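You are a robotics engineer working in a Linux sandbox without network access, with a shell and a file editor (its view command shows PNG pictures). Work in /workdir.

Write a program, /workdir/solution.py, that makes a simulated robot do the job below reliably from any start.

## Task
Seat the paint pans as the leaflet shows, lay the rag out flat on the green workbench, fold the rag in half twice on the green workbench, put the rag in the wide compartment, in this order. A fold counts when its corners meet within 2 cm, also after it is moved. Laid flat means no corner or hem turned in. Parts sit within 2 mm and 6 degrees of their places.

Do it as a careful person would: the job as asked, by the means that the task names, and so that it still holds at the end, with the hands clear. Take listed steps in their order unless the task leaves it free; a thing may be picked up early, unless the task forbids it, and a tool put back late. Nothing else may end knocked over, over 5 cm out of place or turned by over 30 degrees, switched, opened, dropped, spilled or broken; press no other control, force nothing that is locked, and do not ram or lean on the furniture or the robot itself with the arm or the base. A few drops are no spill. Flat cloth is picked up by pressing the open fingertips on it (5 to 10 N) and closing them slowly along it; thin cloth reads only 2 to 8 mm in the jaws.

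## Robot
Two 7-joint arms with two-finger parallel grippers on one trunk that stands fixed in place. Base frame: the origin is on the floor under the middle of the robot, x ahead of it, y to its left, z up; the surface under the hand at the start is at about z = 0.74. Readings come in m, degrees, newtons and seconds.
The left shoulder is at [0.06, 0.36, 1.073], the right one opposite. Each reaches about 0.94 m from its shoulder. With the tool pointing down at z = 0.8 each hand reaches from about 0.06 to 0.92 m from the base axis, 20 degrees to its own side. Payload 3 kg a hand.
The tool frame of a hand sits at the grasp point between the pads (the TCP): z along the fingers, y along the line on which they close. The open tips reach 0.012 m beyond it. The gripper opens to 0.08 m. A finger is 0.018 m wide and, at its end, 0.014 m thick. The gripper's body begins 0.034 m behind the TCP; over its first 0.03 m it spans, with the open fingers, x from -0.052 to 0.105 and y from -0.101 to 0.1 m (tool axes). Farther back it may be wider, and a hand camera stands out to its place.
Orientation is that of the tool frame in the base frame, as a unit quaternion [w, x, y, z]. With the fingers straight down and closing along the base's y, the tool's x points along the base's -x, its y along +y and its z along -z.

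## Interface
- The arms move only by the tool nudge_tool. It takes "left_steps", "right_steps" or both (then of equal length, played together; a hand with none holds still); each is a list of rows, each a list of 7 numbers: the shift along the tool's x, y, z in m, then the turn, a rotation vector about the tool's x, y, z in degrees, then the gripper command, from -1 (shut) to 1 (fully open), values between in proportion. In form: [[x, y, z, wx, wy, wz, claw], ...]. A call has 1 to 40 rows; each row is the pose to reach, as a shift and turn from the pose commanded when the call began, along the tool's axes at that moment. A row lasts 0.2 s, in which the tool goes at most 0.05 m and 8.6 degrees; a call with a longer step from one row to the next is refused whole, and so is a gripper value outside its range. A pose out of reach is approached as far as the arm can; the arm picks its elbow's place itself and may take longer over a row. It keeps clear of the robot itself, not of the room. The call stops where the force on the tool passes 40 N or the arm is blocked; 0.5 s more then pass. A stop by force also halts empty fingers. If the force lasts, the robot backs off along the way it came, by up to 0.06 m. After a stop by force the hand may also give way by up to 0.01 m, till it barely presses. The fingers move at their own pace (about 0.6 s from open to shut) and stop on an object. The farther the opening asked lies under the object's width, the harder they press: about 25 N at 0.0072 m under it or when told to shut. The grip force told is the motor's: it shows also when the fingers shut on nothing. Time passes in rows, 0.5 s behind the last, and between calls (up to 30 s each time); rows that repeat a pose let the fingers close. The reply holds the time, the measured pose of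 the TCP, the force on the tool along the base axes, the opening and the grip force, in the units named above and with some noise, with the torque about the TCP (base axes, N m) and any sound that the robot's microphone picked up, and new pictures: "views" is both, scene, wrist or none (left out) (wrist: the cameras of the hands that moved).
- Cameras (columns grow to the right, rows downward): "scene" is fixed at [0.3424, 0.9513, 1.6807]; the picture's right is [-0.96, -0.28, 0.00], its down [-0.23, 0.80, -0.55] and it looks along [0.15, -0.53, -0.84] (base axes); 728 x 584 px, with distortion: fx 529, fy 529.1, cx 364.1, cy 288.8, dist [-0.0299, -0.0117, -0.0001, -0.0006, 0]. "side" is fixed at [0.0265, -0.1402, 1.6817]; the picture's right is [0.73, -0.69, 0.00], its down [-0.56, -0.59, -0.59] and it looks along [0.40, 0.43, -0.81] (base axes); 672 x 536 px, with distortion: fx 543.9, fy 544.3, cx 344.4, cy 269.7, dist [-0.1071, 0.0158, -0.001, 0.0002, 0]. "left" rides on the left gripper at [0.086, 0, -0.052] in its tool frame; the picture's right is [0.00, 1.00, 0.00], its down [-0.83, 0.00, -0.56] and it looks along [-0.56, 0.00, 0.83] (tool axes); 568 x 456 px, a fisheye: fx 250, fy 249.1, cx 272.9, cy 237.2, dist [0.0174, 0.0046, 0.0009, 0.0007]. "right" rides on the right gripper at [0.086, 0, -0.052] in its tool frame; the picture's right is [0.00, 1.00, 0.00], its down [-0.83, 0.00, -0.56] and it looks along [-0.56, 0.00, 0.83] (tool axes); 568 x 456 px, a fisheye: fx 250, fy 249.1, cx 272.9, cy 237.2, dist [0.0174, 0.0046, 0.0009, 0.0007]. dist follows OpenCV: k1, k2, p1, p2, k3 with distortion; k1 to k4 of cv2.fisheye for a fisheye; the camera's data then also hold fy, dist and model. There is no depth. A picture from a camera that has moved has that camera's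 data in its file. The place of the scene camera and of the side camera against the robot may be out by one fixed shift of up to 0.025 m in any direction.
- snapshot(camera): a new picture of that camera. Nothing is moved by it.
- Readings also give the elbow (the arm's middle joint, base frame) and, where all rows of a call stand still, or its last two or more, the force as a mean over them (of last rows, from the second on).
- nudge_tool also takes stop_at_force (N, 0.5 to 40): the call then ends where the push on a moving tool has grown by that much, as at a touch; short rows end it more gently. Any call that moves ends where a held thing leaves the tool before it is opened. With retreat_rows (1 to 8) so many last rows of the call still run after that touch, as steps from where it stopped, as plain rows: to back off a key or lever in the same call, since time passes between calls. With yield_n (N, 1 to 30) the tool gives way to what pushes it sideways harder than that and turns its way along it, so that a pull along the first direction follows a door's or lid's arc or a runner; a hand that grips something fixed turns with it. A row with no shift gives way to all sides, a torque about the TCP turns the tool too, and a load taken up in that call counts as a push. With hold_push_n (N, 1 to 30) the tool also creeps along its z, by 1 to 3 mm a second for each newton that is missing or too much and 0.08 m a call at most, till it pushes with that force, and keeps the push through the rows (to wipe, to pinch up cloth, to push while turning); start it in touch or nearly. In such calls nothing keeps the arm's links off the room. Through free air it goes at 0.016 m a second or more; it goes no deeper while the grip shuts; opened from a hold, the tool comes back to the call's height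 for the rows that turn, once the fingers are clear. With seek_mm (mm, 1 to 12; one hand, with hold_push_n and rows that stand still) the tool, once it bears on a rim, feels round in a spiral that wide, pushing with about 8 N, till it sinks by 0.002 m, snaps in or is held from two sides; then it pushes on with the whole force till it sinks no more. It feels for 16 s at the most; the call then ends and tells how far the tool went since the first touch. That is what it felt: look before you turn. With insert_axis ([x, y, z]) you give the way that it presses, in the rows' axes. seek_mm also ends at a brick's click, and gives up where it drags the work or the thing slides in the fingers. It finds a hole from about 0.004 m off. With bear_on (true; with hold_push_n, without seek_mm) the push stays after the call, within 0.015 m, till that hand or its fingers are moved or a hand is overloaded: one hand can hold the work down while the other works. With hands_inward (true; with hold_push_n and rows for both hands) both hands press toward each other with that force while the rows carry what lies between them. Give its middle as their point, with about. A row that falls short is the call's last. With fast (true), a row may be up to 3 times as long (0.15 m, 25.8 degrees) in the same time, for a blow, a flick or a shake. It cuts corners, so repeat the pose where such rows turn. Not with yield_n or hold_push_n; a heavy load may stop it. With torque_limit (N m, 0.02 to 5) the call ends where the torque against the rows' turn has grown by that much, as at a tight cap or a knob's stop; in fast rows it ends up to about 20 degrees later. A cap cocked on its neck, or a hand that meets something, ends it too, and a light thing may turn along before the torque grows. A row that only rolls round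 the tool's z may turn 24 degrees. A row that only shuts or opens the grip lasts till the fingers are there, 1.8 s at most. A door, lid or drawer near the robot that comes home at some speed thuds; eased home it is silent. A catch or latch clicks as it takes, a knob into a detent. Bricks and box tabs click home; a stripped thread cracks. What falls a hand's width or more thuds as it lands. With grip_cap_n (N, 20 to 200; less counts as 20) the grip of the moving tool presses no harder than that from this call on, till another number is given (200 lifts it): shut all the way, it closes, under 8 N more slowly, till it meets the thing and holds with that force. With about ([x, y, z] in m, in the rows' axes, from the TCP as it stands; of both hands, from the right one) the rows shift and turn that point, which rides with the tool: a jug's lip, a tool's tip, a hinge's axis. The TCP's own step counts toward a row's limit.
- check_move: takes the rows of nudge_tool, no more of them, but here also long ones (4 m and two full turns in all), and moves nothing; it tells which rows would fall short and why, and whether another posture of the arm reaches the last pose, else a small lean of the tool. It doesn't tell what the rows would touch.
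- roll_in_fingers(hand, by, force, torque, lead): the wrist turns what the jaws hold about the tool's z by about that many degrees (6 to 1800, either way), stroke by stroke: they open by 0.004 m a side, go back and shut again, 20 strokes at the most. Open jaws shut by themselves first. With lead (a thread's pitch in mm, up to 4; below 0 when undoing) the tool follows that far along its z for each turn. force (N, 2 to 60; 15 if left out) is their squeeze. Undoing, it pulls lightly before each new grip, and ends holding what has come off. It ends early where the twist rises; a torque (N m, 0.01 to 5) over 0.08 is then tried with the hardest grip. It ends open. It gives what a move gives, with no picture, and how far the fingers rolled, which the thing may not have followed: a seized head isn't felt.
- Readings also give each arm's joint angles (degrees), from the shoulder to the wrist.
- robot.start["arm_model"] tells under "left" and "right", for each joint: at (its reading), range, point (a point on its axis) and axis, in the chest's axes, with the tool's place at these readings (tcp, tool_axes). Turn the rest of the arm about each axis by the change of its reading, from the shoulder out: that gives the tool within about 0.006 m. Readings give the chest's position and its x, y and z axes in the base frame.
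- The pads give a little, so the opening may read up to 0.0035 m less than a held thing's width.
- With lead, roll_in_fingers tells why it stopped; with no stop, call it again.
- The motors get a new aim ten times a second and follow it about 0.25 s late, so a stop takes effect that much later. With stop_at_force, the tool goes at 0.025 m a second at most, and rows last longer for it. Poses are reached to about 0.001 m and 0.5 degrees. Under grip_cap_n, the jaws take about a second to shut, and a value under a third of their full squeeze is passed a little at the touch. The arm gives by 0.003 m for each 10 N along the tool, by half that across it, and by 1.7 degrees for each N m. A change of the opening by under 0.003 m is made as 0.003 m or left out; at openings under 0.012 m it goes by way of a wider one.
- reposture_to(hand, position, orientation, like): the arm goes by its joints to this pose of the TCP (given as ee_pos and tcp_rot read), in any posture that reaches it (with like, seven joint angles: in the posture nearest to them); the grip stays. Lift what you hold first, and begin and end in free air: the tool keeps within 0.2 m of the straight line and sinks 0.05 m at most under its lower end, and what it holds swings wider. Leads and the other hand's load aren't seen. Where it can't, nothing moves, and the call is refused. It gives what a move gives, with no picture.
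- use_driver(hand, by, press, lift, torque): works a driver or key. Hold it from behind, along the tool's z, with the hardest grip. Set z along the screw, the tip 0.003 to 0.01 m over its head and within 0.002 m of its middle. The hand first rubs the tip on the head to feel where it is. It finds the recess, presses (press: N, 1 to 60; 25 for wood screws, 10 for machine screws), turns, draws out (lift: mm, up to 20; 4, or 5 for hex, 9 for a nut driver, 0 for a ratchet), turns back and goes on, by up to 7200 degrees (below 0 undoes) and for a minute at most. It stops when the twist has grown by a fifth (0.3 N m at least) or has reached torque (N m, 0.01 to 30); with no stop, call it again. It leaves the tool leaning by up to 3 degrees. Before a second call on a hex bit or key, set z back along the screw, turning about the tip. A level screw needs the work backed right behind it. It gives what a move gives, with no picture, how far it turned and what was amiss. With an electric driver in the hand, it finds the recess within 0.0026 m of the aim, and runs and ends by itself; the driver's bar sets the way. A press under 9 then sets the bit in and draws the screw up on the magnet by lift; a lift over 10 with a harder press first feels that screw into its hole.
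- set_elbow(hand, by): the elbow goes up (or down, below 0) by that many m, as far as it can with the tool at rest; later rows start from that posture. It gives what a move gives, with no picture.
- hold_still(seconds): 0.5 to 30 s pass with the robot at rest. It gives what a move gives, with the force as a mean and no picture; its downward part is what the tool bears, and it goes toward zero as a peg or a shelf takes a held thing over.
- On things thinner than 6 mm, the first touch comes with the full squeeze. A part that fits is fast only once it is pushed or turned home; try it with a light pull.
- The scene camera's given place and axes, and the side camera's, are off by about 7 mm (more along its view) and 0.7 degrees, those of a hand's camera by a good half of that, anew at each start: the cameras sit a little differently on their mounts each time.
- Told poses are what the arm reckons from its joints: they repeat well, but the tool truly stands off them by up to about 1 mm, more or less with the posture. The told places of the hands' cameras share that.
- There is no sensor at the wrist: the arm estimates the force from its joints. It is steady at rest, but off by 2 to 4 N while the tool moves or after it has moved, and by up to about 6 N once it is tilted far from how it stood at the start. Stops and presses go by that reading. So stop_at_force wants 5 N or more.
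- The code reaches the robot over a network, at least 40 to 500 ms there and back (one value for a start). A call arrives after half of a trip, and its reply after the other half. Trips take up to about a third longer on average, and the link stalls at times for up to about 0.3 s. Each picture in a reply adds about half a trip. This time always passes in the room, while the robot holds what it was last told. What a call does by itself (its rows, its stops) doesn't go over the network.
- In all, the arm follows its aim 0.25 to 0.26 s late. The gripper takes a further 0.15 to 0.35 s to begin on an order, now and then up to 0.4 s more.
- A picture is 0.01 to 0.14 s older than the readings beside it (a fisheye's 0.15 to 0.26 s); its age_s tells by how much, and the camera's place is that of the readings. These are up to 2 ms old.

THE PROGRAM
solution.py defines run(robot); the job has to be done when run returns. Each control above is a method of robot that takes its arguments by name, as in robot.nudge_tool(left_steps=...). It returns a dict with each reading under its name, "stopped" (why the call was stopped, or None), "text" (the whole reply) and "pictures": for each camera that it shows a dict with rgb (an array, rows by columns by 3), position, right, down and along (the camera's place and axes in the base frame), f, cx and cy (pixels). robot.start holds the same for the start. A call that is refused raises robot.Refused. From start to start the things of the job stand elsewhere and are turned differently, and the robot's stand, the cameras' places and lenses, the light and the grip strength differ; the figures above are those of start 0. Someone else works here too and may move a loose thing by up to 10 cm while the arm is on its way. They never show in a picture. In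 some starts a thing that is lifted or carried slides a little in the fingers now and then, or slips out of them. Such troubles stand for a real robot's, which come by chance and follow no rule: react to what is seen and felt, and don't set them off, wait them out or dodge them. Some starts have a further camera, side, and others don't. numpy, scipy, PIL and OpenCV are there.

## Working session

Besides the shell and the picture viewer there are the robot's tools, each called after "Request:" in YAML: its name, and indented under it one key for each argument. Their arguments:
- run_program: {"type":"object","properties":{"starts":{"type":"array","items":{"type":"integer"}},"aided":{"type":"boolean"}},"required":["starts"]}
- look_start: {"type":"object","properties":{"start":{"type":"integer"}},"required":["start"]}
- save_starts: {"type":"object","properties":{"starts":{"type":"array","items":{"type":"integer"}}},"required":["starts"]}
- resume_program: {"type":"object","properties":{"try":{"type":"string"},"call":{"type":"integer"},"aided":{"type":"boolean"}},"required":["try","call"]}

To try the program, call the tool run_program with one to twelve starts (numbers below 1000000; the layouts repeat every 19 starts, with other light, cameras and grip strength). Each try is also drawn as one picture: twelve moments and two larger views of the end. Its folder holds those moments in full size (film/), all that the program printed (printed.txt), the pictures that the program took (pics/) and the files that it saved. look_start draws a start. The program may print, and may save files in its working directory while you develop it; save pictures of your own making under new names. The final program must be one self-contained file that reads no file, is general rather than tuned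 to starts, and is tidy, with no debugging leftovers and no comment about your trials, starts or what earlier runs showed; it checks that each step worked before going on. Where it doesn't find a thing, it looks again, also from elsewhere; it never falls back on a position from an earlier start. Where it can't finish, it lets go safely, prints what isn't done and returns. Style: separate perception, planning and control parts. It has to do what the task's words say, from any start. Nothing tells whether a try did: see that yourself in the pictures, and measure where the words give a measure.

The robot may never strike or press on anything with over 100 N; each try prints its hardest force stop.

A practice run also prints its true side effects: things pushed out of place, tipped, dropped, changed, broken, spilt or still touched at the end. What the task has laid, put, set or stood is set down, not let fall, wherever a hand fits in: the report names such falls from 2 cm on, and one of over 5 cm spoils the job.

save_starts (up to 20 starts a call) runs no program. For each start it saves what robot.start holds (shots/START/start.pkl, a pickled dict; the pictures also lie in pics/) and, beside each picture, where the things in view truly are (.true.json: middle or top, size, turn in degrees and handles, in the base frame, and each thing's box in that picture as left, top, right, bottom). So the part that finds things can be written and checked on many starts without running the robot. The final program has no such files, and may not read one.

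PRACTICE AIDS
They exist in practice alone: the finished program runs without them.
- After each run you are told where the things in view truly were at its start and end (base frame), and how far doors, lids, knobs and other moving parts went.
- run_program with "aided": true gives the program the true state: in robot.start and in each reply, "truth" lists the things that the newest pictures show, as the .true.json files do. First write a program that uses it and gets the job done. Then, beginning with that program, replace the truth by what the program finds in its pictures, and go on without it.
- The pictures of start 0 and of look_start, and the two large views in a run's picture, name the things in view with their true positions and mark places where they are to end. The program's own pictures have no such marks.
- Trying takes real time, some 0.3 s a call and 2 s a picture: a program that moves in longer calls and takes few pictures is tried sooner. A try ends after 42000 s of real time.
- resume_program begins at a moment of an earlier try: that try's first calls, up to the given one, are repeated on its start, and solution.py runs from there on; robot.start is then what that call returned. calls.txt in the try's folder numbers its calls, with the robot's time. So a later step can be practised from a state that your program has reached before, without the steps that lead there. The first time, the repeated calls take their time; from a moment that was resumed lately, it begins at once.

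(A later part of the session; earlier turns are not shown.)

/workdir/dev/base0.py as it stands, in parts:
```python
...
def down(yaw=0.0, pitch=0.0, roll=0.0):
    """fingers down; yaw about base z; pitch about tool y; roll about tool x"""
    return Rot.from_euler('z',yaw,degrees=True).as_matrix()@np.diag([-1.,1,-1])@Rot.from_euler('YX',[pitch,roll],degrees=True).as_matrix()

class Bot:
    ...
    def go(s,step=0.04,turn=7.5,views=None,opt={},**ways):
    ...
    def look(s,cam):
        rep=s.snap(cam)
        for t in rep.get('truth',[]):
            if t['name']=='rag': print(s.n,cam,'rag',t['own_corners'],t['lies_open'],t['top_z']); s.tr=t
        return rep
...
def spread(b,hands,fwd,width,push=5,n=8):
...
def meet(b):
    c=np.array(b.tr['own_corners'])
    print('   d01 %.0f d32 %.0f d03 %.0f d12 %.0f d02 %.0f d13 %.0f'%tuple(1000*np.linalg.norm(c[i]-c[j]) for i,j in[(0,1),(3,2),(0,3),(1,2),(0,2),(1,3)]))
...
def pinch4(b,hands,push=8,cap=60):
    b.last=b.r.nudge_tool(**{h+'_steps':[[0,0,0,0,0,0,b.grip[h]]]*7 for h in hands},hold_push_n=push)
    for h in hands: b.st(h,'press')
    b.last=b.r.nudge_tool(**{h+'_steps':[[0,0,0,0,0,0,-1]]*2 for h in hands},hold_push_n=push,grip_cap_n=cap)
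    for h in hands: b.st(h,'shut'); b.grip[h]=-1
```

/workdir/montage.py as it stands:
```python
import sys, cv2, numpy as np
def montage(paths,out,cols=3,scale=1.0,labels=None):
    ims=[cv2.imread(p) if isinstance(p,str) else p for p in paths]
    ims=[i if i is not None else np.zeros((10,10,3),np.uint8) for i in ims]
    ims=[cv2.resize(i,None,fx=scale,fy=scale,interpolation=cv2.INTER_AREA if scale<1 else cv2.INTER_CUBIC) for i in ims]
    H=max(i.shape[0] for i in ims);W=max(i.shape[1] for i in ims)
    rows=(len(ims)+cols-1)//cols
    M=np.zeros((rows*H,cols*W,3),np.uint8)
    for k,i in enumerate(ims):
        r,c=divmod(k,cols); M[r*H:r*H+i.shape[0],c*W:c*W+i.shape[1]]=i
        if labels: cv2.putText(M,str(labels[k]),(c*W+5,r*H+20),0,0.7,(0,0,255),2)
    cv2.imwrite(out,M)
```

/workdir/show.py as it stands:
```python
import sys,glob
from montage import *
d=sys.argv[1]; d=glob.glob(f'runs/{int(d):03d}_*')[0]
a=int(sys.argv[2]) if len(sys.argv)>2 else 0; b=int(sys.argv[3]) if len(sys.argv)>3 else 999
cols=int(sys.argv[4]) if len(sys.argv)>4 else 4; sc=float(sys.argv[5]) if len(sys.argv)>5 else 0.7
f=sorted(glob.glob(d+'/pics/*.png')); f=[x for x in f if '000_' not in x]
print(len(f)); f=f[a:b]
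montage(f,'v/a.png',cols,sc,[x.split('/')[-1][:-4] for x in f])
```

View /workdir/v/a.png

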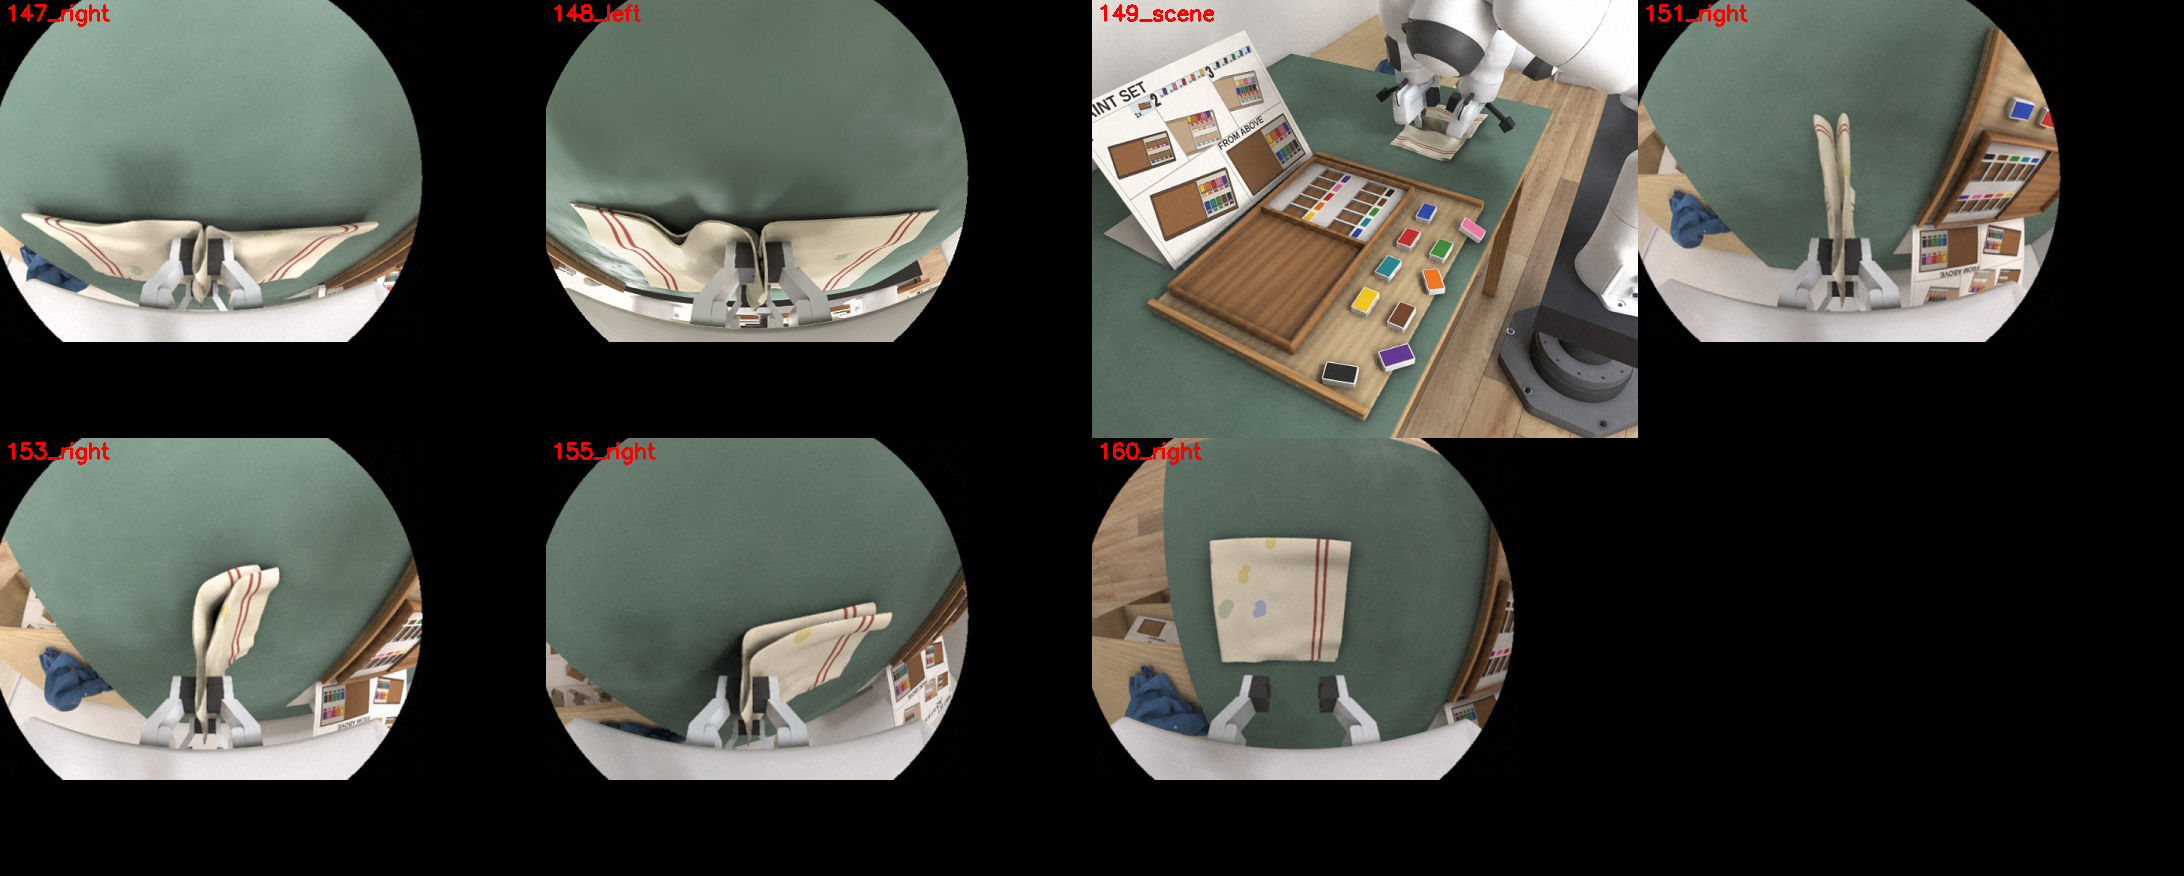

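```bash
cd /workdir
cat > dev/e2.py <<'E'
def run(robot):
    b=Bot(robot); h='left'
    b.go(right=[([0.5,-0.3,0.95],down(90,-10))])
    x,y=0.515,-0.118+0.034; f=(0,-1)
    b.go(left=[([x,y,0.9],down(0),1),([x,y,0.80],),([x,y,0.764],)]); b.look('left')
    pinch4(b,[h],push=9); b.look('left')
    b.go(left=[([x,y+0.02,0.80],),([x,y+0.06,0.91],),([x,y+0.25,0.91],)],step=0.02); b.look('left'); b.look('right');meet(b)
    y+=0.25
    b.go(left=[([x,y-0.02,0.87],),([x,y-0.07,0.84],)],step=0.015); b.look('left');meet(b)
    b.go(left=[([x,y-0.12,0.795],),([x,y-0.16,0.765],)],step=0.015); b.look('left');meet(b)
    spread(b,[h],f,0.079); b.look('left');meet(b)
    b.go(left=[([x,y-0.2,0.85],),([x+0.02,y-0.12,0.88],down(0,15))]); b.look('left');meet(b)
E
cat dev/base0.py dev/e2.py > solution.py
```

```text
(no output)
```

Request:
resume_program:
  try: "016_start1"
  call: 121
  aided: true

```text
start 1: the program ran to its end; ended at 259 s after 18 calls; force stops 0; side effects: none; picture: runs/017_start1/film.png
truly, at the start (base frame, m): yellow paint pan middle [0.408, 0.63, 0.756], turned 1.0 degrees; orange paint pan middle [0.33, 0.54, 0.756], turned 36.0 degrees; red paint pan middle [0.408, 0.466, 0.756], turned 0.0 degrees; pink paint pan middle [0.315, 0.387, 0.755], turned 90.0 degrees; purple paint pan middle [0.321, 0.699, 0.756], turned -43.0 degrees; blue paint pan middle [0.408, 0.384, 0.756], turned 3.0 degrees; teal paint pan middle [0.408, 0.548, 0.756], turned -3.0 degrees; green paint pan middle [0.345, 0.466, 0.756], turned -1.0 degrees; brown paint pan middle [0.345, 0.63, 0.756], turned 0.0 degrees; black paint pan middle [0.377, 0.76, 0.756], turned 108.0 degrees; rag middle [0.515, 0.011, 0.767], its own corners [[0.563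, 0.024, 0.741], [0.497, 0.104, 0.741], [0.566, 0.063, 0.797], [0.497, -0.11, 0.741]], 21% lying open; green workbench top [0.707, 0.518, 0.74], turned 90.0 degrees; wide compartment top [0.577, 0.641, 0.755], turned 90.0 degrees; paint board middle [0.515, 0.548, 0.75], turned -90.0 degrees; sketch box middle [0.577, 0.548, 0.761], turned -90.0 degrees
truly, at the end (base frame, m): yellow paint pan middle [0.408, 0.63, 0.756], turned 1.0 degrees; orange paint pan middle [0.33, 0.54, 0.756], turned 36.0 degrees; red paint pan middle [0.408, 0.466, 0.756], turned 0.0 degrees; pink paint pan middle [0.315, 0.387, 0.755], turned 90.0 degrees; purple paint pan middle [0.321, 0.699, 0.756], turned -43.0 degrees; blue paint pan middle [0.408, 0.384, 0.756], turned 3.0 degrees; teal paint pan middle [0.408, 0.548, 0.756], turned -3.0 degrees; green paint pan middle [0.345, 0.466, 0.756], turned -1.0 degrees; brown paint pan middle [0.345, 0.63, 0.756], turned 0.0 degrees; black paint pan middle [0.377, 0.76, 0.756], turned 108.0 degrees; rag middle [0.509, 0.028, 0.748], its own corners [[0.582, 0.09, 0.741], [0.579, 0.1, 0.743], [0.586, 0.1, 0.744], [0.584, 0.096, 0.746]], 23% lying open; green workbench top [0.707, 0.518, 0.74], turned 90.0 degrees; wide compartment top [0.577, 0.641, 0.755], turned 90.0 degrees; blue t-shirt middle [0.765, -0.329, 0.735], its own corners (two of the hem, then the upper outer ends) [[0.77, -0.248, 0.702], [0.788, -0.324, 0.701], [0.667, -0.345, 0.701], [0.838, -0.268, 0.703]], the middle of its top edge [0.712, -0.421, 0.702], 17% lying open
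1 left rag [[0.592, 0.019, 0.741], [0.585, 0.031, 0.742], [0.592, 0.034, 0.744], [0.585, 0.036, 0.746]] 0.26 0.761
press left 238.8 [0.516, -0.0843, 0.7554] [-1.4, 3.1, 9.4] w 0.08 0.1 None real 108
shut left 242.0 [0.5164, -0.0855, 0.7556] [-2.2, -0.4, 9.4] w 0.008 35.9 None real 120
2 left rag [[0.592, -0.009, 0.741], [0.585, 0.002, 0.742], [0.591, 0.006, 0.743], [0.583, 0.005, 0.746]] 0.19 0.777
3 left rag [[0.578, 0.144, 0.799], [0.585, 0.17, 0.799], [0.593, 0.173, 0.802], [0.588, 0.186, 0.806]] 0.08 0.926
4 right rag [[0.577, 0.154, 0.796], [0.584, 0.182, 0.799], [0.593, 0.185, 0.803], [0.588, 0.194, 0.807]] 0.08 0.926
   d01 29 d32 11 d03 43 d12 10 d02 36 d13 15
5 left rag [[0.58, 0.088, 0.741], [0.585, 0.113, 0.741], [0.592, 0.115, 0.741], [0.588, 0.118, 0.741]] 0.1 0.861
   d01 25 d32 5 d03 31 d12 7 d02 30 d13 6
6 left rag [[0.583, 0.085, 0.741], [0.58, 0.103, 0.742], [0.587, 0.103, 0.743], [0.581, 0.105, 0.745]] 0.2 0.786
   d01 18 d32 7 d03 20 d12 7 d02 19 d13 4
press left 253.6 [0.5152, 0.0065, 0.7558] [-0.5, 2.4, 5.9] w 0.0061 28.6 None real 181
spread left 256.3 [0.515, -0.0328, 0.7557] [-1.2, 3.6, 5.8] w 0.079 0.6 None real 191
7 left rag [[0.582, 0.091, 0.741], [0.579, 0.1, 0.743], [0.586, 0.1, 0.744], [0.58, 0.102, 0.746]] 0.23 0.776
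   d01 10 d32 7 d03 12 d12 7 d02 10 d13 4
8 left rag [[0.582, 0.09, 0.741], [0.579, 0.1, 0.743], [0.586, 0.1, 0.744], [0.584, 0.096, 0.746]] 0.23 0.78
   d01 11 d32 5 d03 8 d12 7 d02 11 d13 7
```

```bash
cd /workdir; python3 show.py 17 0 19 4 0.75; tail -2 runs/017*/calls.txt
```

```text
8
138 258.4 s nudge_tool
139 258.5 s snapshot
```

View /workdir/v/a.png

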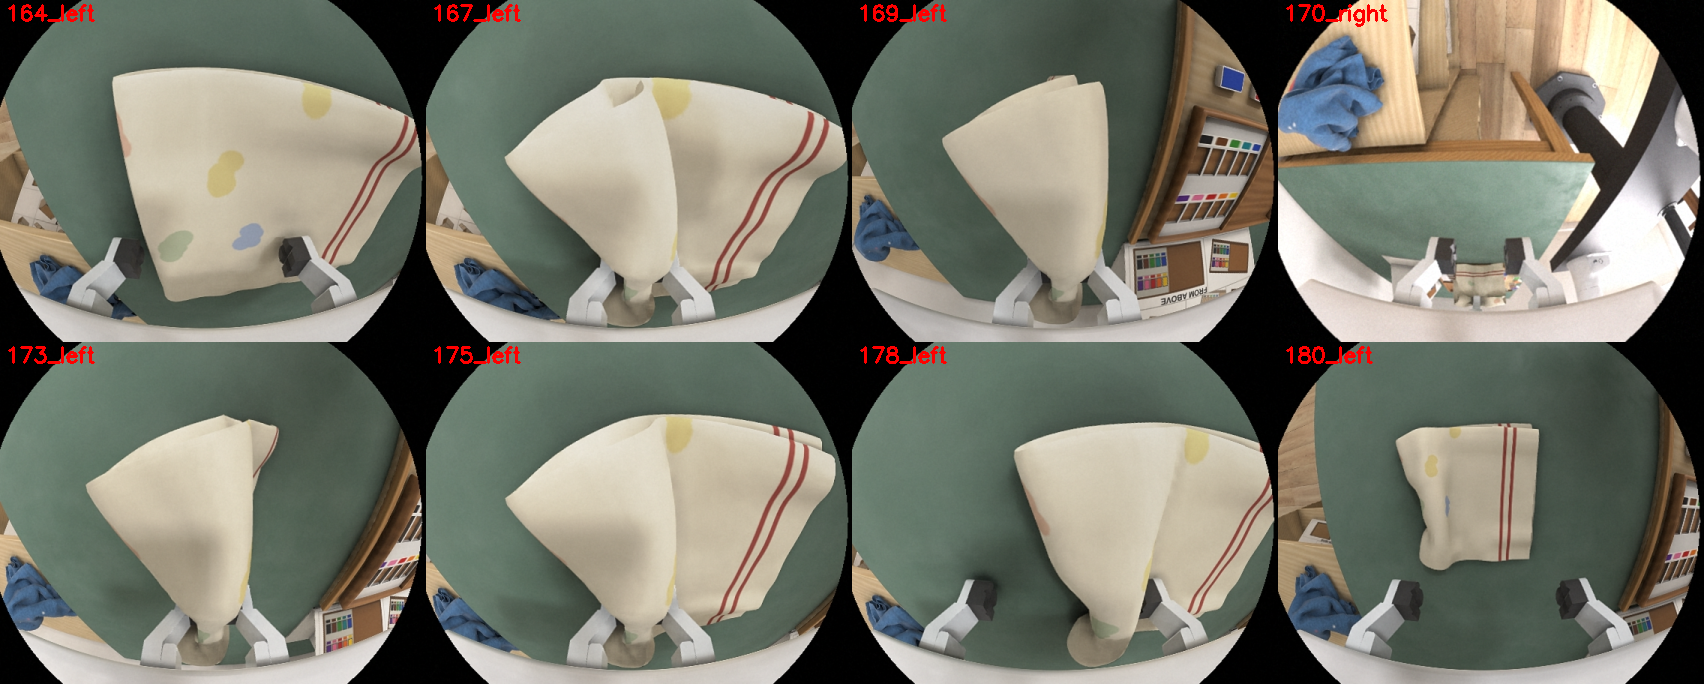

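```bash
cd /workdir && cat dev/base0.py && cat dev/e2.py && ls runs shots v
```

```text
import numpy as np, cv2, pickle, time
from scipy.spatial.transform import Rotation as Rot

def quat_R(q): return Rot.from_quat([q[1],q[2],q[3],q[0]]).as_matrix()
def down(yaw=0.0, pitch=0.0, roll=0.0):
    """fingers down; yaw about base z; pitch about tool y; roll about tool x"""
    return Rot.from_euler('z',yaw,degrees=True).as_matrix()@np.diag([-1.,1,-1])@Rot.from_euler('YX',[pitch,roll],degrees=True).as_matrix()

class Bot:
    def __init__(s,robot):
        s.r=robot; s.last=robot.start; s.grip={h:2*robot.start[h+'_gripper_width']/0.08-1 for h in('left','right')}
        s.grip={h:float(np.clip(v,-1,1)) for h,v in s.grip.items()}
        s.n=0
    def pose(s,h): return np.array(s.last[h+'_ee_pos']),quat_R(s.last[h+'_tcp_rot'])
    def rows(s,h,way,step=0.04,turn=7.5):
        p0,R0=s.pose(h); p,R,g=p0,R0,s.grip[h]; out=[]
        for w in way:
            p1=p if w[0] is None else np.array(w[0],float); R1=R if len(w)<2 or w[1] is None else w[1]
            g1=g if len(w)<3 or w[2] is None else w[2]
            rv=Rot.from_matrix(R.T@R1).as_rotvec()
            n=max(1,int(np.ceil(np.linalg.norm(p1-p)/step)),int(np.ceil(np.degrees(np.linalg.norm(rv))/turn)))
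            if len(w)>3: n=max(n,w[3])
            for k in range(1,n+1):
                t=k/n
                Rk=R@Rot.from_rotvec(rv*t).as_matrix()
                out.append((p+(p1-p)*t,Rk,g+(g1-g)*t))
            p,R,g=p1,R1,g1
        return out
    def enc(s,h,rows):
        p0,R0=s.pose(h)
        return [[*map(float,R0.T@(p-p0)),*map(float,Rot.from_matrix(R0.T@R).as_rotvec(degrees=True)),float(np.clip(g,-1,1))] for p,R,g in rows]
    def go(s,step=0.04,turn=7.5,views=None,opt={},**ways):
        rows={h:s.rows(h,w,step,turn) for h,w in ways.items()}
        n=max(len(r) for r in rows.values())
        for h in rows: rows[h]+= [rows[h][-1]]*(n-len(rows[h]))
        for a in range(0,n,20):
            kw={h+'_steps':s.enc(h,r[a:a+20]) for h,r in rows.items()}
            if views and a+20>=n: kw['views']=views
            s.last=s.r.nudge_tool(**kw,**opt)
            for h,r in rows.items(): s.grip[h]=r[a:a+20][-1][2]
            if s.last['stopped']: print('STOP',s.last['stopped']); break
        return s.last
    def snap(s,cam,name=None):
        rep=s.r.snapshot(camera=cam)
        pic=rep['pictures'][cam]
        d=dict(pic=pic,last={k:v for k,v in s.last.items() if k!='pictures'},rep={k:v for k,v in rep.items() if k!='pictures'},cam=cam)
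        s.n+=1
        pickle.dump(d,open(f'{name or "s%03d"%s.n}.pkl','wb'))
        return rep
    def rag(s):
        for t in s.last.get('truth',[]):
            if t['name']=='rag': return t
    def look(s,cam):
        rep=s.snap(cam)
        for t in rep.get('truth',[]):
            if t['name']=='rag': print(s.n,cam,'rag',t['own_corners'],t['lies_open'],t['top_z']); s.tr=t
        return rep
    def st(s,h,tag=''):
        l=s.last; print(tag,h,l['clock'],l[h+'_ee_pos'],l[h+'_ft_force'],'w',l[h+'_gripper_width'],l[h+'_grip_force'],l['stopped'],'real %.0f'%(time.time()-T0))
    def pinch(s,h,xy,yaw,width=0.04,z=0.74,push=7,R=None):
        g=2*width/0.08-1
        R=down(yaw) if R is None else R
        s.go(**{h:[([xy[0],xy[1],z+0.10],R,g),([xy[0],xy[1],z+0.02],R,g)]}); s.st(h,'above')
        s.last=s.r.nudge_tool(**{h+'_steps':[[0,0,0,0,0,0,g]]*8},hold_push_n=push); s.st(h,'press')
        rows=[[0,0,0,0,0,0,float(x)] for x in np.linspace(g,-1,9)[1:]]+[[0,0,0,0,0,0,-1]]*2
        s.last=s.r.nudge_tool(**{h+'_steps':rows},hold_push_n=push); s.st(h,'shut'); s.grip[h]=-1
T0=time.time()
def cpinch(b,h,c,other,inward,a=0.018,d=0.028,w=0.04):
    """pinch corner c, hem runs to other; closing across the hem"""
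    u=other[:2]-c[:2]; u/=np.linalg.norm(u); n=np.array([u[1],-u[0]])
    if n@(inward[:2]-c[:2])<0: n=-n
    yaw=np.degrees(np.arctan2(u[1],u[0]))
    if h=='left' and yaw>60: yaw-=360
    if h=='right' and yaw<-60: yaw+=360
    xy=c[:2]+a*u+d*n
    b.pinch(h,xy,yaw,w)
    return xy,yaw
def both(b,pts,half,step=0.025,yaw=0,**kw):
    """pts: list of (x,y,z[,yaw]) of the middle"""
    L=[];R=[]
    for p in pts:
        yw=p[3] if len(p)>3 else yaw
        v=np.array([-np.sin(np.radians(yw)),np.cos(np.radians(yw)),0])*half
        L.append((np.array(p[:3])+v,down(yw-90)));R.append((np.array(p[:3])-v,down(yw+90)))
    b.go(left=L,right=R,step=step,**kw)
def pinch2(b,P,width,push=7,n=3,z=0.74):
    """P: {hand:(xy,R)} both hands together"""
    g=2*width/0.08-1
    b.go(**{h:[([xy[0],xy[1],z+0.07],R,g),([xy[0],xy[1],z+0.018],R,g)] for h,(xy,R) in P.items()})
    b.last=b.r.nudge_tool(**{h+'_steps':[[0,0,0,0,0,0,g]]*7 for h in P},hold_push_n=push)
    for h in P: b.st(h,'press')
    rows=[[0,0,0,0,0,0,float(x)] for x in np.linspace(g,-1,n+1)[1:]]+[[0,0,0,0,0,0,-1]]*2
    b.last=b.r.nudge_tool(**{h+'_steps':rows for h in P},hold_push_n=push)
    for h in P: b.st(h,'shut'); b.grip[h]=-1
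def hem(b,cl,cr,inw,a,d):
    u=cr[:2]-cl[:2]; u/=np.linalg.norm(u); n=np.array([u[1],-u[0]])
    if n@(inw[:2]-cl[:2])<0: n=-n
    yaw=np.degrees(np.arctan2(u[1],u[0]))
    pl=cl[:2]+a*u+d*n; pr=cr[:2]-a*u+d*n
    return {'left':(pl,down(yaw)),'right':(pr,down(yaw+180))},(pl+pr)/2,np.linalg.norm(pl-pr)/2,yaw+90
def G(w): return 2*w/0.08-1
def ptest(b,h,xy,R,width,widths,push=7,cap=None,lift=0.03,tag='',verbose=False):
    g=G(width); z=0.74
    b.go(**{h:[([xy[0],xy[1],z+0.06],R,g),([xy[0],xy[1],z+0.018],R,g)]})
    b.last=b.r.nudge_tool(**{h+'_steps':[[0,0,0,0,0,0,g]]*7},hold_push_n=push)
    t=b.last['clock']; z0=b.last[h+'_ee_pos'][2]
    kw={} if cap is None else dict(grip_cap_n=cap)
    rows=[[0,0,0,0,0,0,G(w)] for w in widths]
    if verbose:
        for r in rows: b.last=b.r.nudge_tool(**{h+'_steps':[r]},hold_push_n=push,**kw); b.st(h,'  row')
    else: b.last=b.r.nudge_tool(**{h+'_steps':rows},hold_push_n=push,**kw)
    b.grip[h]=-1
    s=f"{tag} z {z0} t {b.last['clock']-t:.1f} w {b.last[h+'_gripper_width']} F {b.last[h+'_grip_force']}"
    p,_=b.pose(h)
    b.go(**{h:[(p+[0,0,lift],None,None,4)]})
    print(s,'| lifted w',b.last[h+'_gripper_width'],b.last[h+'_grip_force'])
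    b.snap(h)
    b.go(**{h:[(p+[0,0,0.002],None,None,3)]})
    b.go(**{h:[(None,None,G(width+0.005)),(None,None,None,2),(p+[0,0,0.05],)]})
def pinch3(b,P,width,push=7,z=0.74,cap=60):
    g=G(width)
    b.go(**{h:[([xy[0],xy[1],z+0.07],R,g),([xy[0],xy[1],z+0.018],R,g)] for h,(xy,R) in P.items()})
    b.last=b.r.nudge_tool(**{h+'_steps':[[0,0,0,0,0,0,g]]*7 for h in P},hold_push_n=push)
    for h in P: b.st(h,'press')
    rows=[[0,0,0,0,0,0,-1]]*2
    b.last=b.r.nudge_tool(**{h+'_steps':rows for h in P},hold_push_n=push,grip_cap_n=cap)
    for h in P: b.st(h,'shut'); b.grip[h]=-1
def spread(b,hands,fwd,width,push=5,n=8):
    b.last=b.r.nudge_tool(**{h+'_steps':[[0,0,0,0,0,0,-1]]*6 for h in hands},hold_push_n=push)
    for h in hands: b.st(h,'press')
    kw={}
    for h in hands:
        _,R=b.pose(h); d=R.T@np.array([fwd[0],fwd[1],0.])
        kw[h+'_steps']=[[*map(float,d*w/2),0,0,0,G(float(w))] for w in np.linspace(0.012,width,n)]
        kw[h+'_steps']+=[kw[h+'_steps'][-1]]*2
        b.grip[h]=G(width)
    b.last=b.r.nudge_tool(**kw,hold_push_n=push)
    for h in hands: b.st(h,'spread')
def lean(R,fwd,deg):
    """top of the hand leans toward fwd"""
    ax=np.cross([0,0,1.],[fwd[0],fwd[1],0.]); ax/=np.linalg.norm(ax)
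    return Rot.from_rotvec(ax*np.radians(deg)).as_matrix()@R
def both2(b,pts,half,fwd,step=0.02,**kw):
    """pts: (x,y,z,yaw,lean,grip)"""
    L=[];R=[]
    for p in pts:
        yw=p[3]
        v=np.array([-np.sin(np.radians(yw)),np.cos(np.radians(yw)),0])*half
        g=p[5] if len(p)>5 else None
        L.append((np.array(p[:3])+v,lean(down(yw-90),fwd,p[4]),g));R.append((np.array(p[:3])-v,lean(down(yw+90),fwd,p[4]),g))
    b.go(left=L,right=R,step=step,**kw)
def meet(b):
    c=np.array(b.tr['own_corners'])
    print('   d01 %.0f d32 %.0f d03 %.0f d12 %.0f d02 %.0f d13 %.0f'%tuple(1000*np.linalg.norm(c[i]-c[j]) for i,j in[(0,1),(3,2),(0,3),(1,2),(0,2),(1,3)]))
def t2(b,h,xy,R,width,push,n,tag,cap=60):
    g=G(width); z=0.74
    b.go(**{h:[([xy[0],xy[1],z+0.04],R,g),([xy[0],xy[1],z+0.018],R,g)]})
    b.last=b.r.nudge_tool(**{h+'_steps':[[0,0,0,0,0,0,g]]*7},hold_push_n=push)
    t=b.last['clock']; z0=b.last[h+'_ee_pos'][2]
    rows=[[0,0,0.00005*(-1)**i*(n>6),0,0,0,G(float(w))] for i,w in enumerate(np.linspace(width,0.013,n+1)[1:])]+[[0,0,0,0,0,0,-1]]*2
    b.last=b.r.nudge_tool(**{h+'_steps':rows},hold_push_n=push,grip_cap_n=cap)
    print(tag,f"z {z0} {b.last[h+'_ee_pos'][2]} t {b.last['clock']-t:.1f} w {b.last[h+'_gripper_width']} F {b.last[h+'_grip_force']} {b.last[h+'_ft_force']}")
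    b.look(h)
    rows=[[0,0,0,0,0,0,g]]*2
    b.last=b.r.nudge_tool(**{h+'_steps':rows},hold_push_n=push); b.grip[h]=g
    p,_=b.pose(h); b.go(**{h:[(p+[0,0,0.03],)]})
def both3(b,pts,half,fwd,splay,step=0.02,**kw):
    """pts: (x,y,z,yaw,lean,grip)"""
    L=[];R=[]
    for p in pts:
        yw=p[3]
        v=np.array([-np.sin(np.radians(yw)),np.cos(np.radians(yw)),0])
        g=p[5] if len(p)>5 else None
        L.append((np.array(p[:3])+v*half,lean(lean(down(yw-90),v,splay),fwd,p[4]),g));R.append((np.array(p[:3])-v*half,lean(lean(down(yw+90),-v,splay),fwd,p[4]),g))
    b.go(left=L,right=R,step=step,**kw)
def pinch4(b,hands,push=8,cap=60):
    b.last=b.r.nudge_tool(**{h+'_steps':[[0,0,0,0,0,0,b.grip[h]]]*7 for h in hands},hold_push_n=push)
    for h in hands: b.st(h,'press')
    b.last=b.r.nudge_tool(**{h+'_steps':[[0,0,0,0,0,0,-1]]*2 for h in hands},hold_push_n=push,grip_cap_n=cap)
    for h in hands: b.st(h,'shut'); b.grip[h]=-1
def run(robot):
    b=Bot(robot); h='left'
    b.go(right=[([0.5,-0.3,0.95],down(90,-10))])
    x,y=0.515,-0.118+0.034; f=(0,-1)
    b.go(left=[([x,y,0.9],down(0),1),([x,y,0.80],),([x,y,0.764],)]); b.look('left')
    pinch4(b,[h],push=9); b.look('left')
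    b.go(left=[([x,y+0.02,0.80],),([x,y+0.06,0.91],),([x,y+0.25,0.91],)],step=0.02); b.look('left'); b.look('right');meet(b)
    y+=0.25
    b.go(left=[([x,y-0.02,0.87],),([x,y-0.07,0.84],)],step=0.015); b.look('left');meet(b)
    b.go(left=[([x,y-0.12,0.795],),([x,y-0.16,0.765],)],step=0.015); b.look('left');meet(b)
    spread(b,[h],f,0.079); b.look('left');meet(b)
    b.go(left=[([x,y-0.2,0.85],),([x+0.02,y-0.12,0.88],down(0,15))]); b.look('left');meet(b)
runs:
002_start1
003_start1
004_start1
005_start1
006_start1
007_start1
008_start1
009_start1
010_start1
011_start1
012_start1
013_start1
014_start1
015_start1
016_start1
017_start1

shots:
0
1
10
11
12
13
14
15
16
17
18
2
3
4
5
6
7
8
9

v:
a.png
b.png
scene0.png
scene12.png
scene18.png
scene6.png
```

View /workdir/start0/pics/000_scene.png

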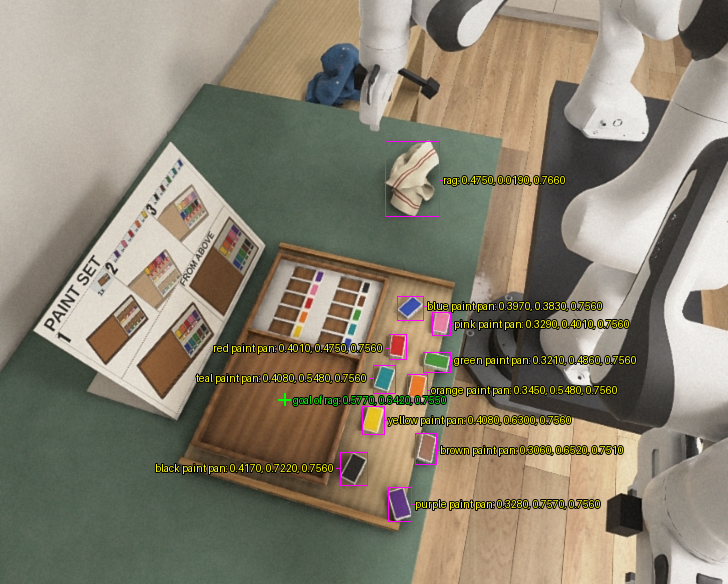

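```bash
cd /workdir && ls runs/002_start1 runs/002_start1/pics && cat runs/002_start1/calls.txt | head -40 && cat shots/1/pics/000_scene.true.json | head -c 3000; cat montage.py show.py
```

```text
runs/002_start1:
calls.txt
film
film.png
pics
printed.txt
s001.pkl
s002.pkl
s003.pkl
s004.pkl
s005.pkl
s006.pkl
s007.pkl
s008.pkl
s009.pkl
s010.pkl
solution.py

runs/002_start1/pics:
000_left.json
000_left.png
000_right.json
000_right.png
000_scene.json
000_scene.png
000_side.json
000_side.png
002_left.json
002_left.png
004_left.json
004_left.png
007_left.json
007_left.png
009_left.json
009_left.png
011_left.json
011_left.png
014_left.json
014_left.png
016_left.json
016_left.png
019_left.json
019_left.png
021_left.json
021_left.png
024_right.json
024_right.png
1 3.2 s nudge_tool
2 3.4 s snapshot
3 4.7 s nudge_tool
4 4.8 s snapshot
5 6.8 s nudge_tool
6 6.9 s snapshot
7 8.6 s nudge_tool
8 8.7 s snapshot
9 9.8 s nudge_tool
10 9.9 s snapshot
11 13.2 s nudge_tool
12 13.3 s snapshot
13 16.6 s nudge_tool
14 16.7 s snapshot
15 18.8 s nudge_tool
16 18.9 s snapshot
17 22.1 s nudge_tool
18 22.2 s snapshot
19 24.7 s nudge_tool
20 24.8 s snapshot
{"time_s": 0.0, "things": [{"name": "yellow paint pan", "centre": [0.408, 0.63, 0.756], "size": [0.028, 0.046, 0.014], "yaw": 1.0, "tilt": 0, "foot_top_z": [0.749, 0.763], "box": [345, 383, 383, 423]}, {"name": "orange paint pan", "centre": [0.33, 0.54, 0.756], "size": [0.028, 0.046, 0.014], "yaw": 36.0, "tilt": 0, "foot_top_z": [0.749, 0.763], "box": [440, 358, 471, 394]}, {"name": "red paint pan", "centre": [0.408, 0.466, 0.756], "size": [0.028, 0.046, 0.014], "yaw": 0.0, "tilt": 0, "foot_top_z": [0.749, 0.763], "box": [406, 304, 438, 335]}, {"name": "pink paint pan", "centre": [0.315, 0.387, 0.755], "size": [0.028, 0.046, 0.014], "yaw": 90.0,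 "tilt": 22, "foot_top_z": [0.739, 0.77], "box": [488, 290, 525, 324]}, {"name": "purple paint pan", "centre": [0.321, 0.699, 0.756], "size": [0.028, 0.046, 0.014], "yaw": -43.0, "tilt": 0, "foot_top_z": [0.749, 0.763], "box": [381, 458, 430, 496]}, {"name": "blue paint pan", "centre": [0.408, 0.384, 0.756], "size": [0.028, 0.046, 0.014], "yaw": 3.0, "tilt": 0, "foot_top_z": [0.749, 0.763], "box": [431, 270, 460, 300]}, {"name": "teal paint pan", "centre": [0.408, 0.548, 0.756], "size": [0.028, 0.046, 0.014], "yaw": -3.0, "tilt": 0, "foot_top_z": [0.749, 0.763], "box": [377, 340, 413, 376]}, {"name": "green paint pan", "centre": [0.345, 0.466, 0.756], "size": [0.028, 0.046, 0.014], "yaw": -1.0, "tilt": 0, "foot_top_z": [0.749, 0.763], "box": [449, 318, 482, 351]}, {"name": "brown paint pan", "centre": [0.345, 0.63, 0.756], "size": [0.028, 0.046, 0.014], "yaw": 0.0, "tilt": 0, "foot_top_z": [0.749, 0.763], "box": [393, 402, 432, 444]}, {"name": "black paint pan", "centre": [0.377, 0.76, 0.756], "size": [0.028, 0.046, 0.014], "yaw": 108.0, "tilt": 0, "foot_top_z": [0.749, 0.763], "box": [306, 482, 356, 518]}, {"name": "rag", "centre": [0.515, 0.011, 0.767], "corners": [[0.438, -0.073, 0.751], [0.512, -0.104, 0.741], [0.566, 0.063, 0.797], [0.497, 0.104, 0.741]], "top_z": 0.803, "own_corners": [[0.563, 0.024, 0.741], [0.497, 0.104, 0.741], [0.566, 0.063, 0.797], [0.497, -0.11, 0.741]], "lies_open": 0.21, "box": [436, 127, 523, 189]}, {"name": "green workbench", "top": [0.707, 0.518, 0.74], "size": [1.425, 0.845], "yaw": 90.0}, {"name": "wide compartment", "top": [0.577, 0.641, 0.755], "size": [0.224, 0.226], "yaw": 90.0}, {"name": "paint board", "centre": [0.515, 0.548, 0.75], "size": [0.5, 0.39, 0.021], "yaw": -90.0, "tilt": 0, "foot_top_z": [0.74, 0.761], "box": [73, 202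, 523, 562]}, {"name": "sketch box", "centre": [0.577, 0.548, 0.761], "size": [0.43, 0.245, 0.024], "yaw": -90.0, "tilt": 0, "foot_top_z": [0.749, 0.773], "box": [99, 208, 430, 474]}]}import sys, cv2, numpy as np
def montage(paths,out,cols=3,scale=1.0,labels=None):
    ims=[cv2.imread(p) if isinstance(p,str) else p for p in paths]
    ims=[i if i is not None else np.zeros((10,10,3),np.uint8) for i in ims]
    ims=[cv2.resize(i,None,fx=scale,fy=scale,interpolation=cv2.INTER_AREA if scale<1 else cv2.INTER_CUBIC) for i in ims]
    H=max(i.shape[0] for i in ims);W=max(i.shape[1] for i in ims)
    rows=(len(ims)+cols-1)//cols
    M=np.zeros((rows*H,cols*W,3),np.uint8)
    for k,i in enumerate(ims):
        r,c=divmod(k,cols); M[r*H:r*H+i.shape[0],c*W:c*W+i.shape[1]]=i
        if labels: cv2.putText(M,str(labels[k]),(c*W+5,r*H+20),0,0.7,(0,0,255),2)
    cv2.imwrite(out,M)
import sys,glob
from montage import *
d=sys.argv[1]; d=glob.glob(f'runs/{int(d):03d}_*')[0]
a=int(sys.argv[2]) if len(sys.argv)>2 else 0; b=int(sys.argv[3]) if len(sys.argv)>3 else 999
cols=int(sys.argv[4]) if len(sys.argv)>4 else 4; sc=float(sys.argv[5]) if len(sys.argv)>5 else 0.7
f=sorted(glob.glob(d+'/pics/*.png')); f=[x for x in f if '000_' not in x]
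print(len(f)); f=f[a:b]
montage(f,'v/a.png',cols,sc,[x.split('/')[-1][:-4] for x in f])
```

```bash
cd /workdir && python show.py 2 0 9 3 0.9 && python - <<'E'
import pickle,glob
for f in sorted(glob.glob('runs/002_start1/s0*.pkl')):
    d=pickle.load(open(f,'rb')); h=d['cam']; print(f,h,d['last'][h+'_ee_pos'],d['last'][h+'_tcp_rot'])
E
```

```text
10
runs/002_start1/s001.pkl left [0.3997, 0.5494, 0.9999] [-0.002, -0.001, 1.0, 0.001]
runs/002_start1/s002.pkl left [0.4003, 0.5502, 0.9505] [0.177, 0.002, 0.984, 0.0]
runs/002_start1/s003.pkl left [0.3998, 0.471, 0.8799] [0.0, -0.002, 1.0, -0.003]
runs/002_start1/s004.pkl left [0.5702, 0.4397, 0.8799] [-0.003, 0.002, 1.0, 0.004]
runs/002_start1/s005.pkl left [0.5804, 0.4399, 0.8101] [0.003, -0.002, 1.0, -0.002]
runs/002_start1/s006.pkl left [0.5496, 0.44, 0.8101] [-0.003, -0.706, 0.708, -0.001]
runs/002_start1/s007.pkl left [0.5798, 0.44, 0.83] [-0.174, -0.002, 0.985, 0.003]
runs/002_start1/s008.pkl left [0.6011, 0.5493, 0.9204] [0.218, 0.003, 0.976, -0.001]
runs/002_start1/s009.pkl left [0.4003, 0.628, 0.8001] [-0.001, -0.002, 1.0, -0.002]
runs/002_start1/s010.pkl right [0.4999, 0.0195, 0.9199] [0.0, 0.0, 1.0, 0.001]
```

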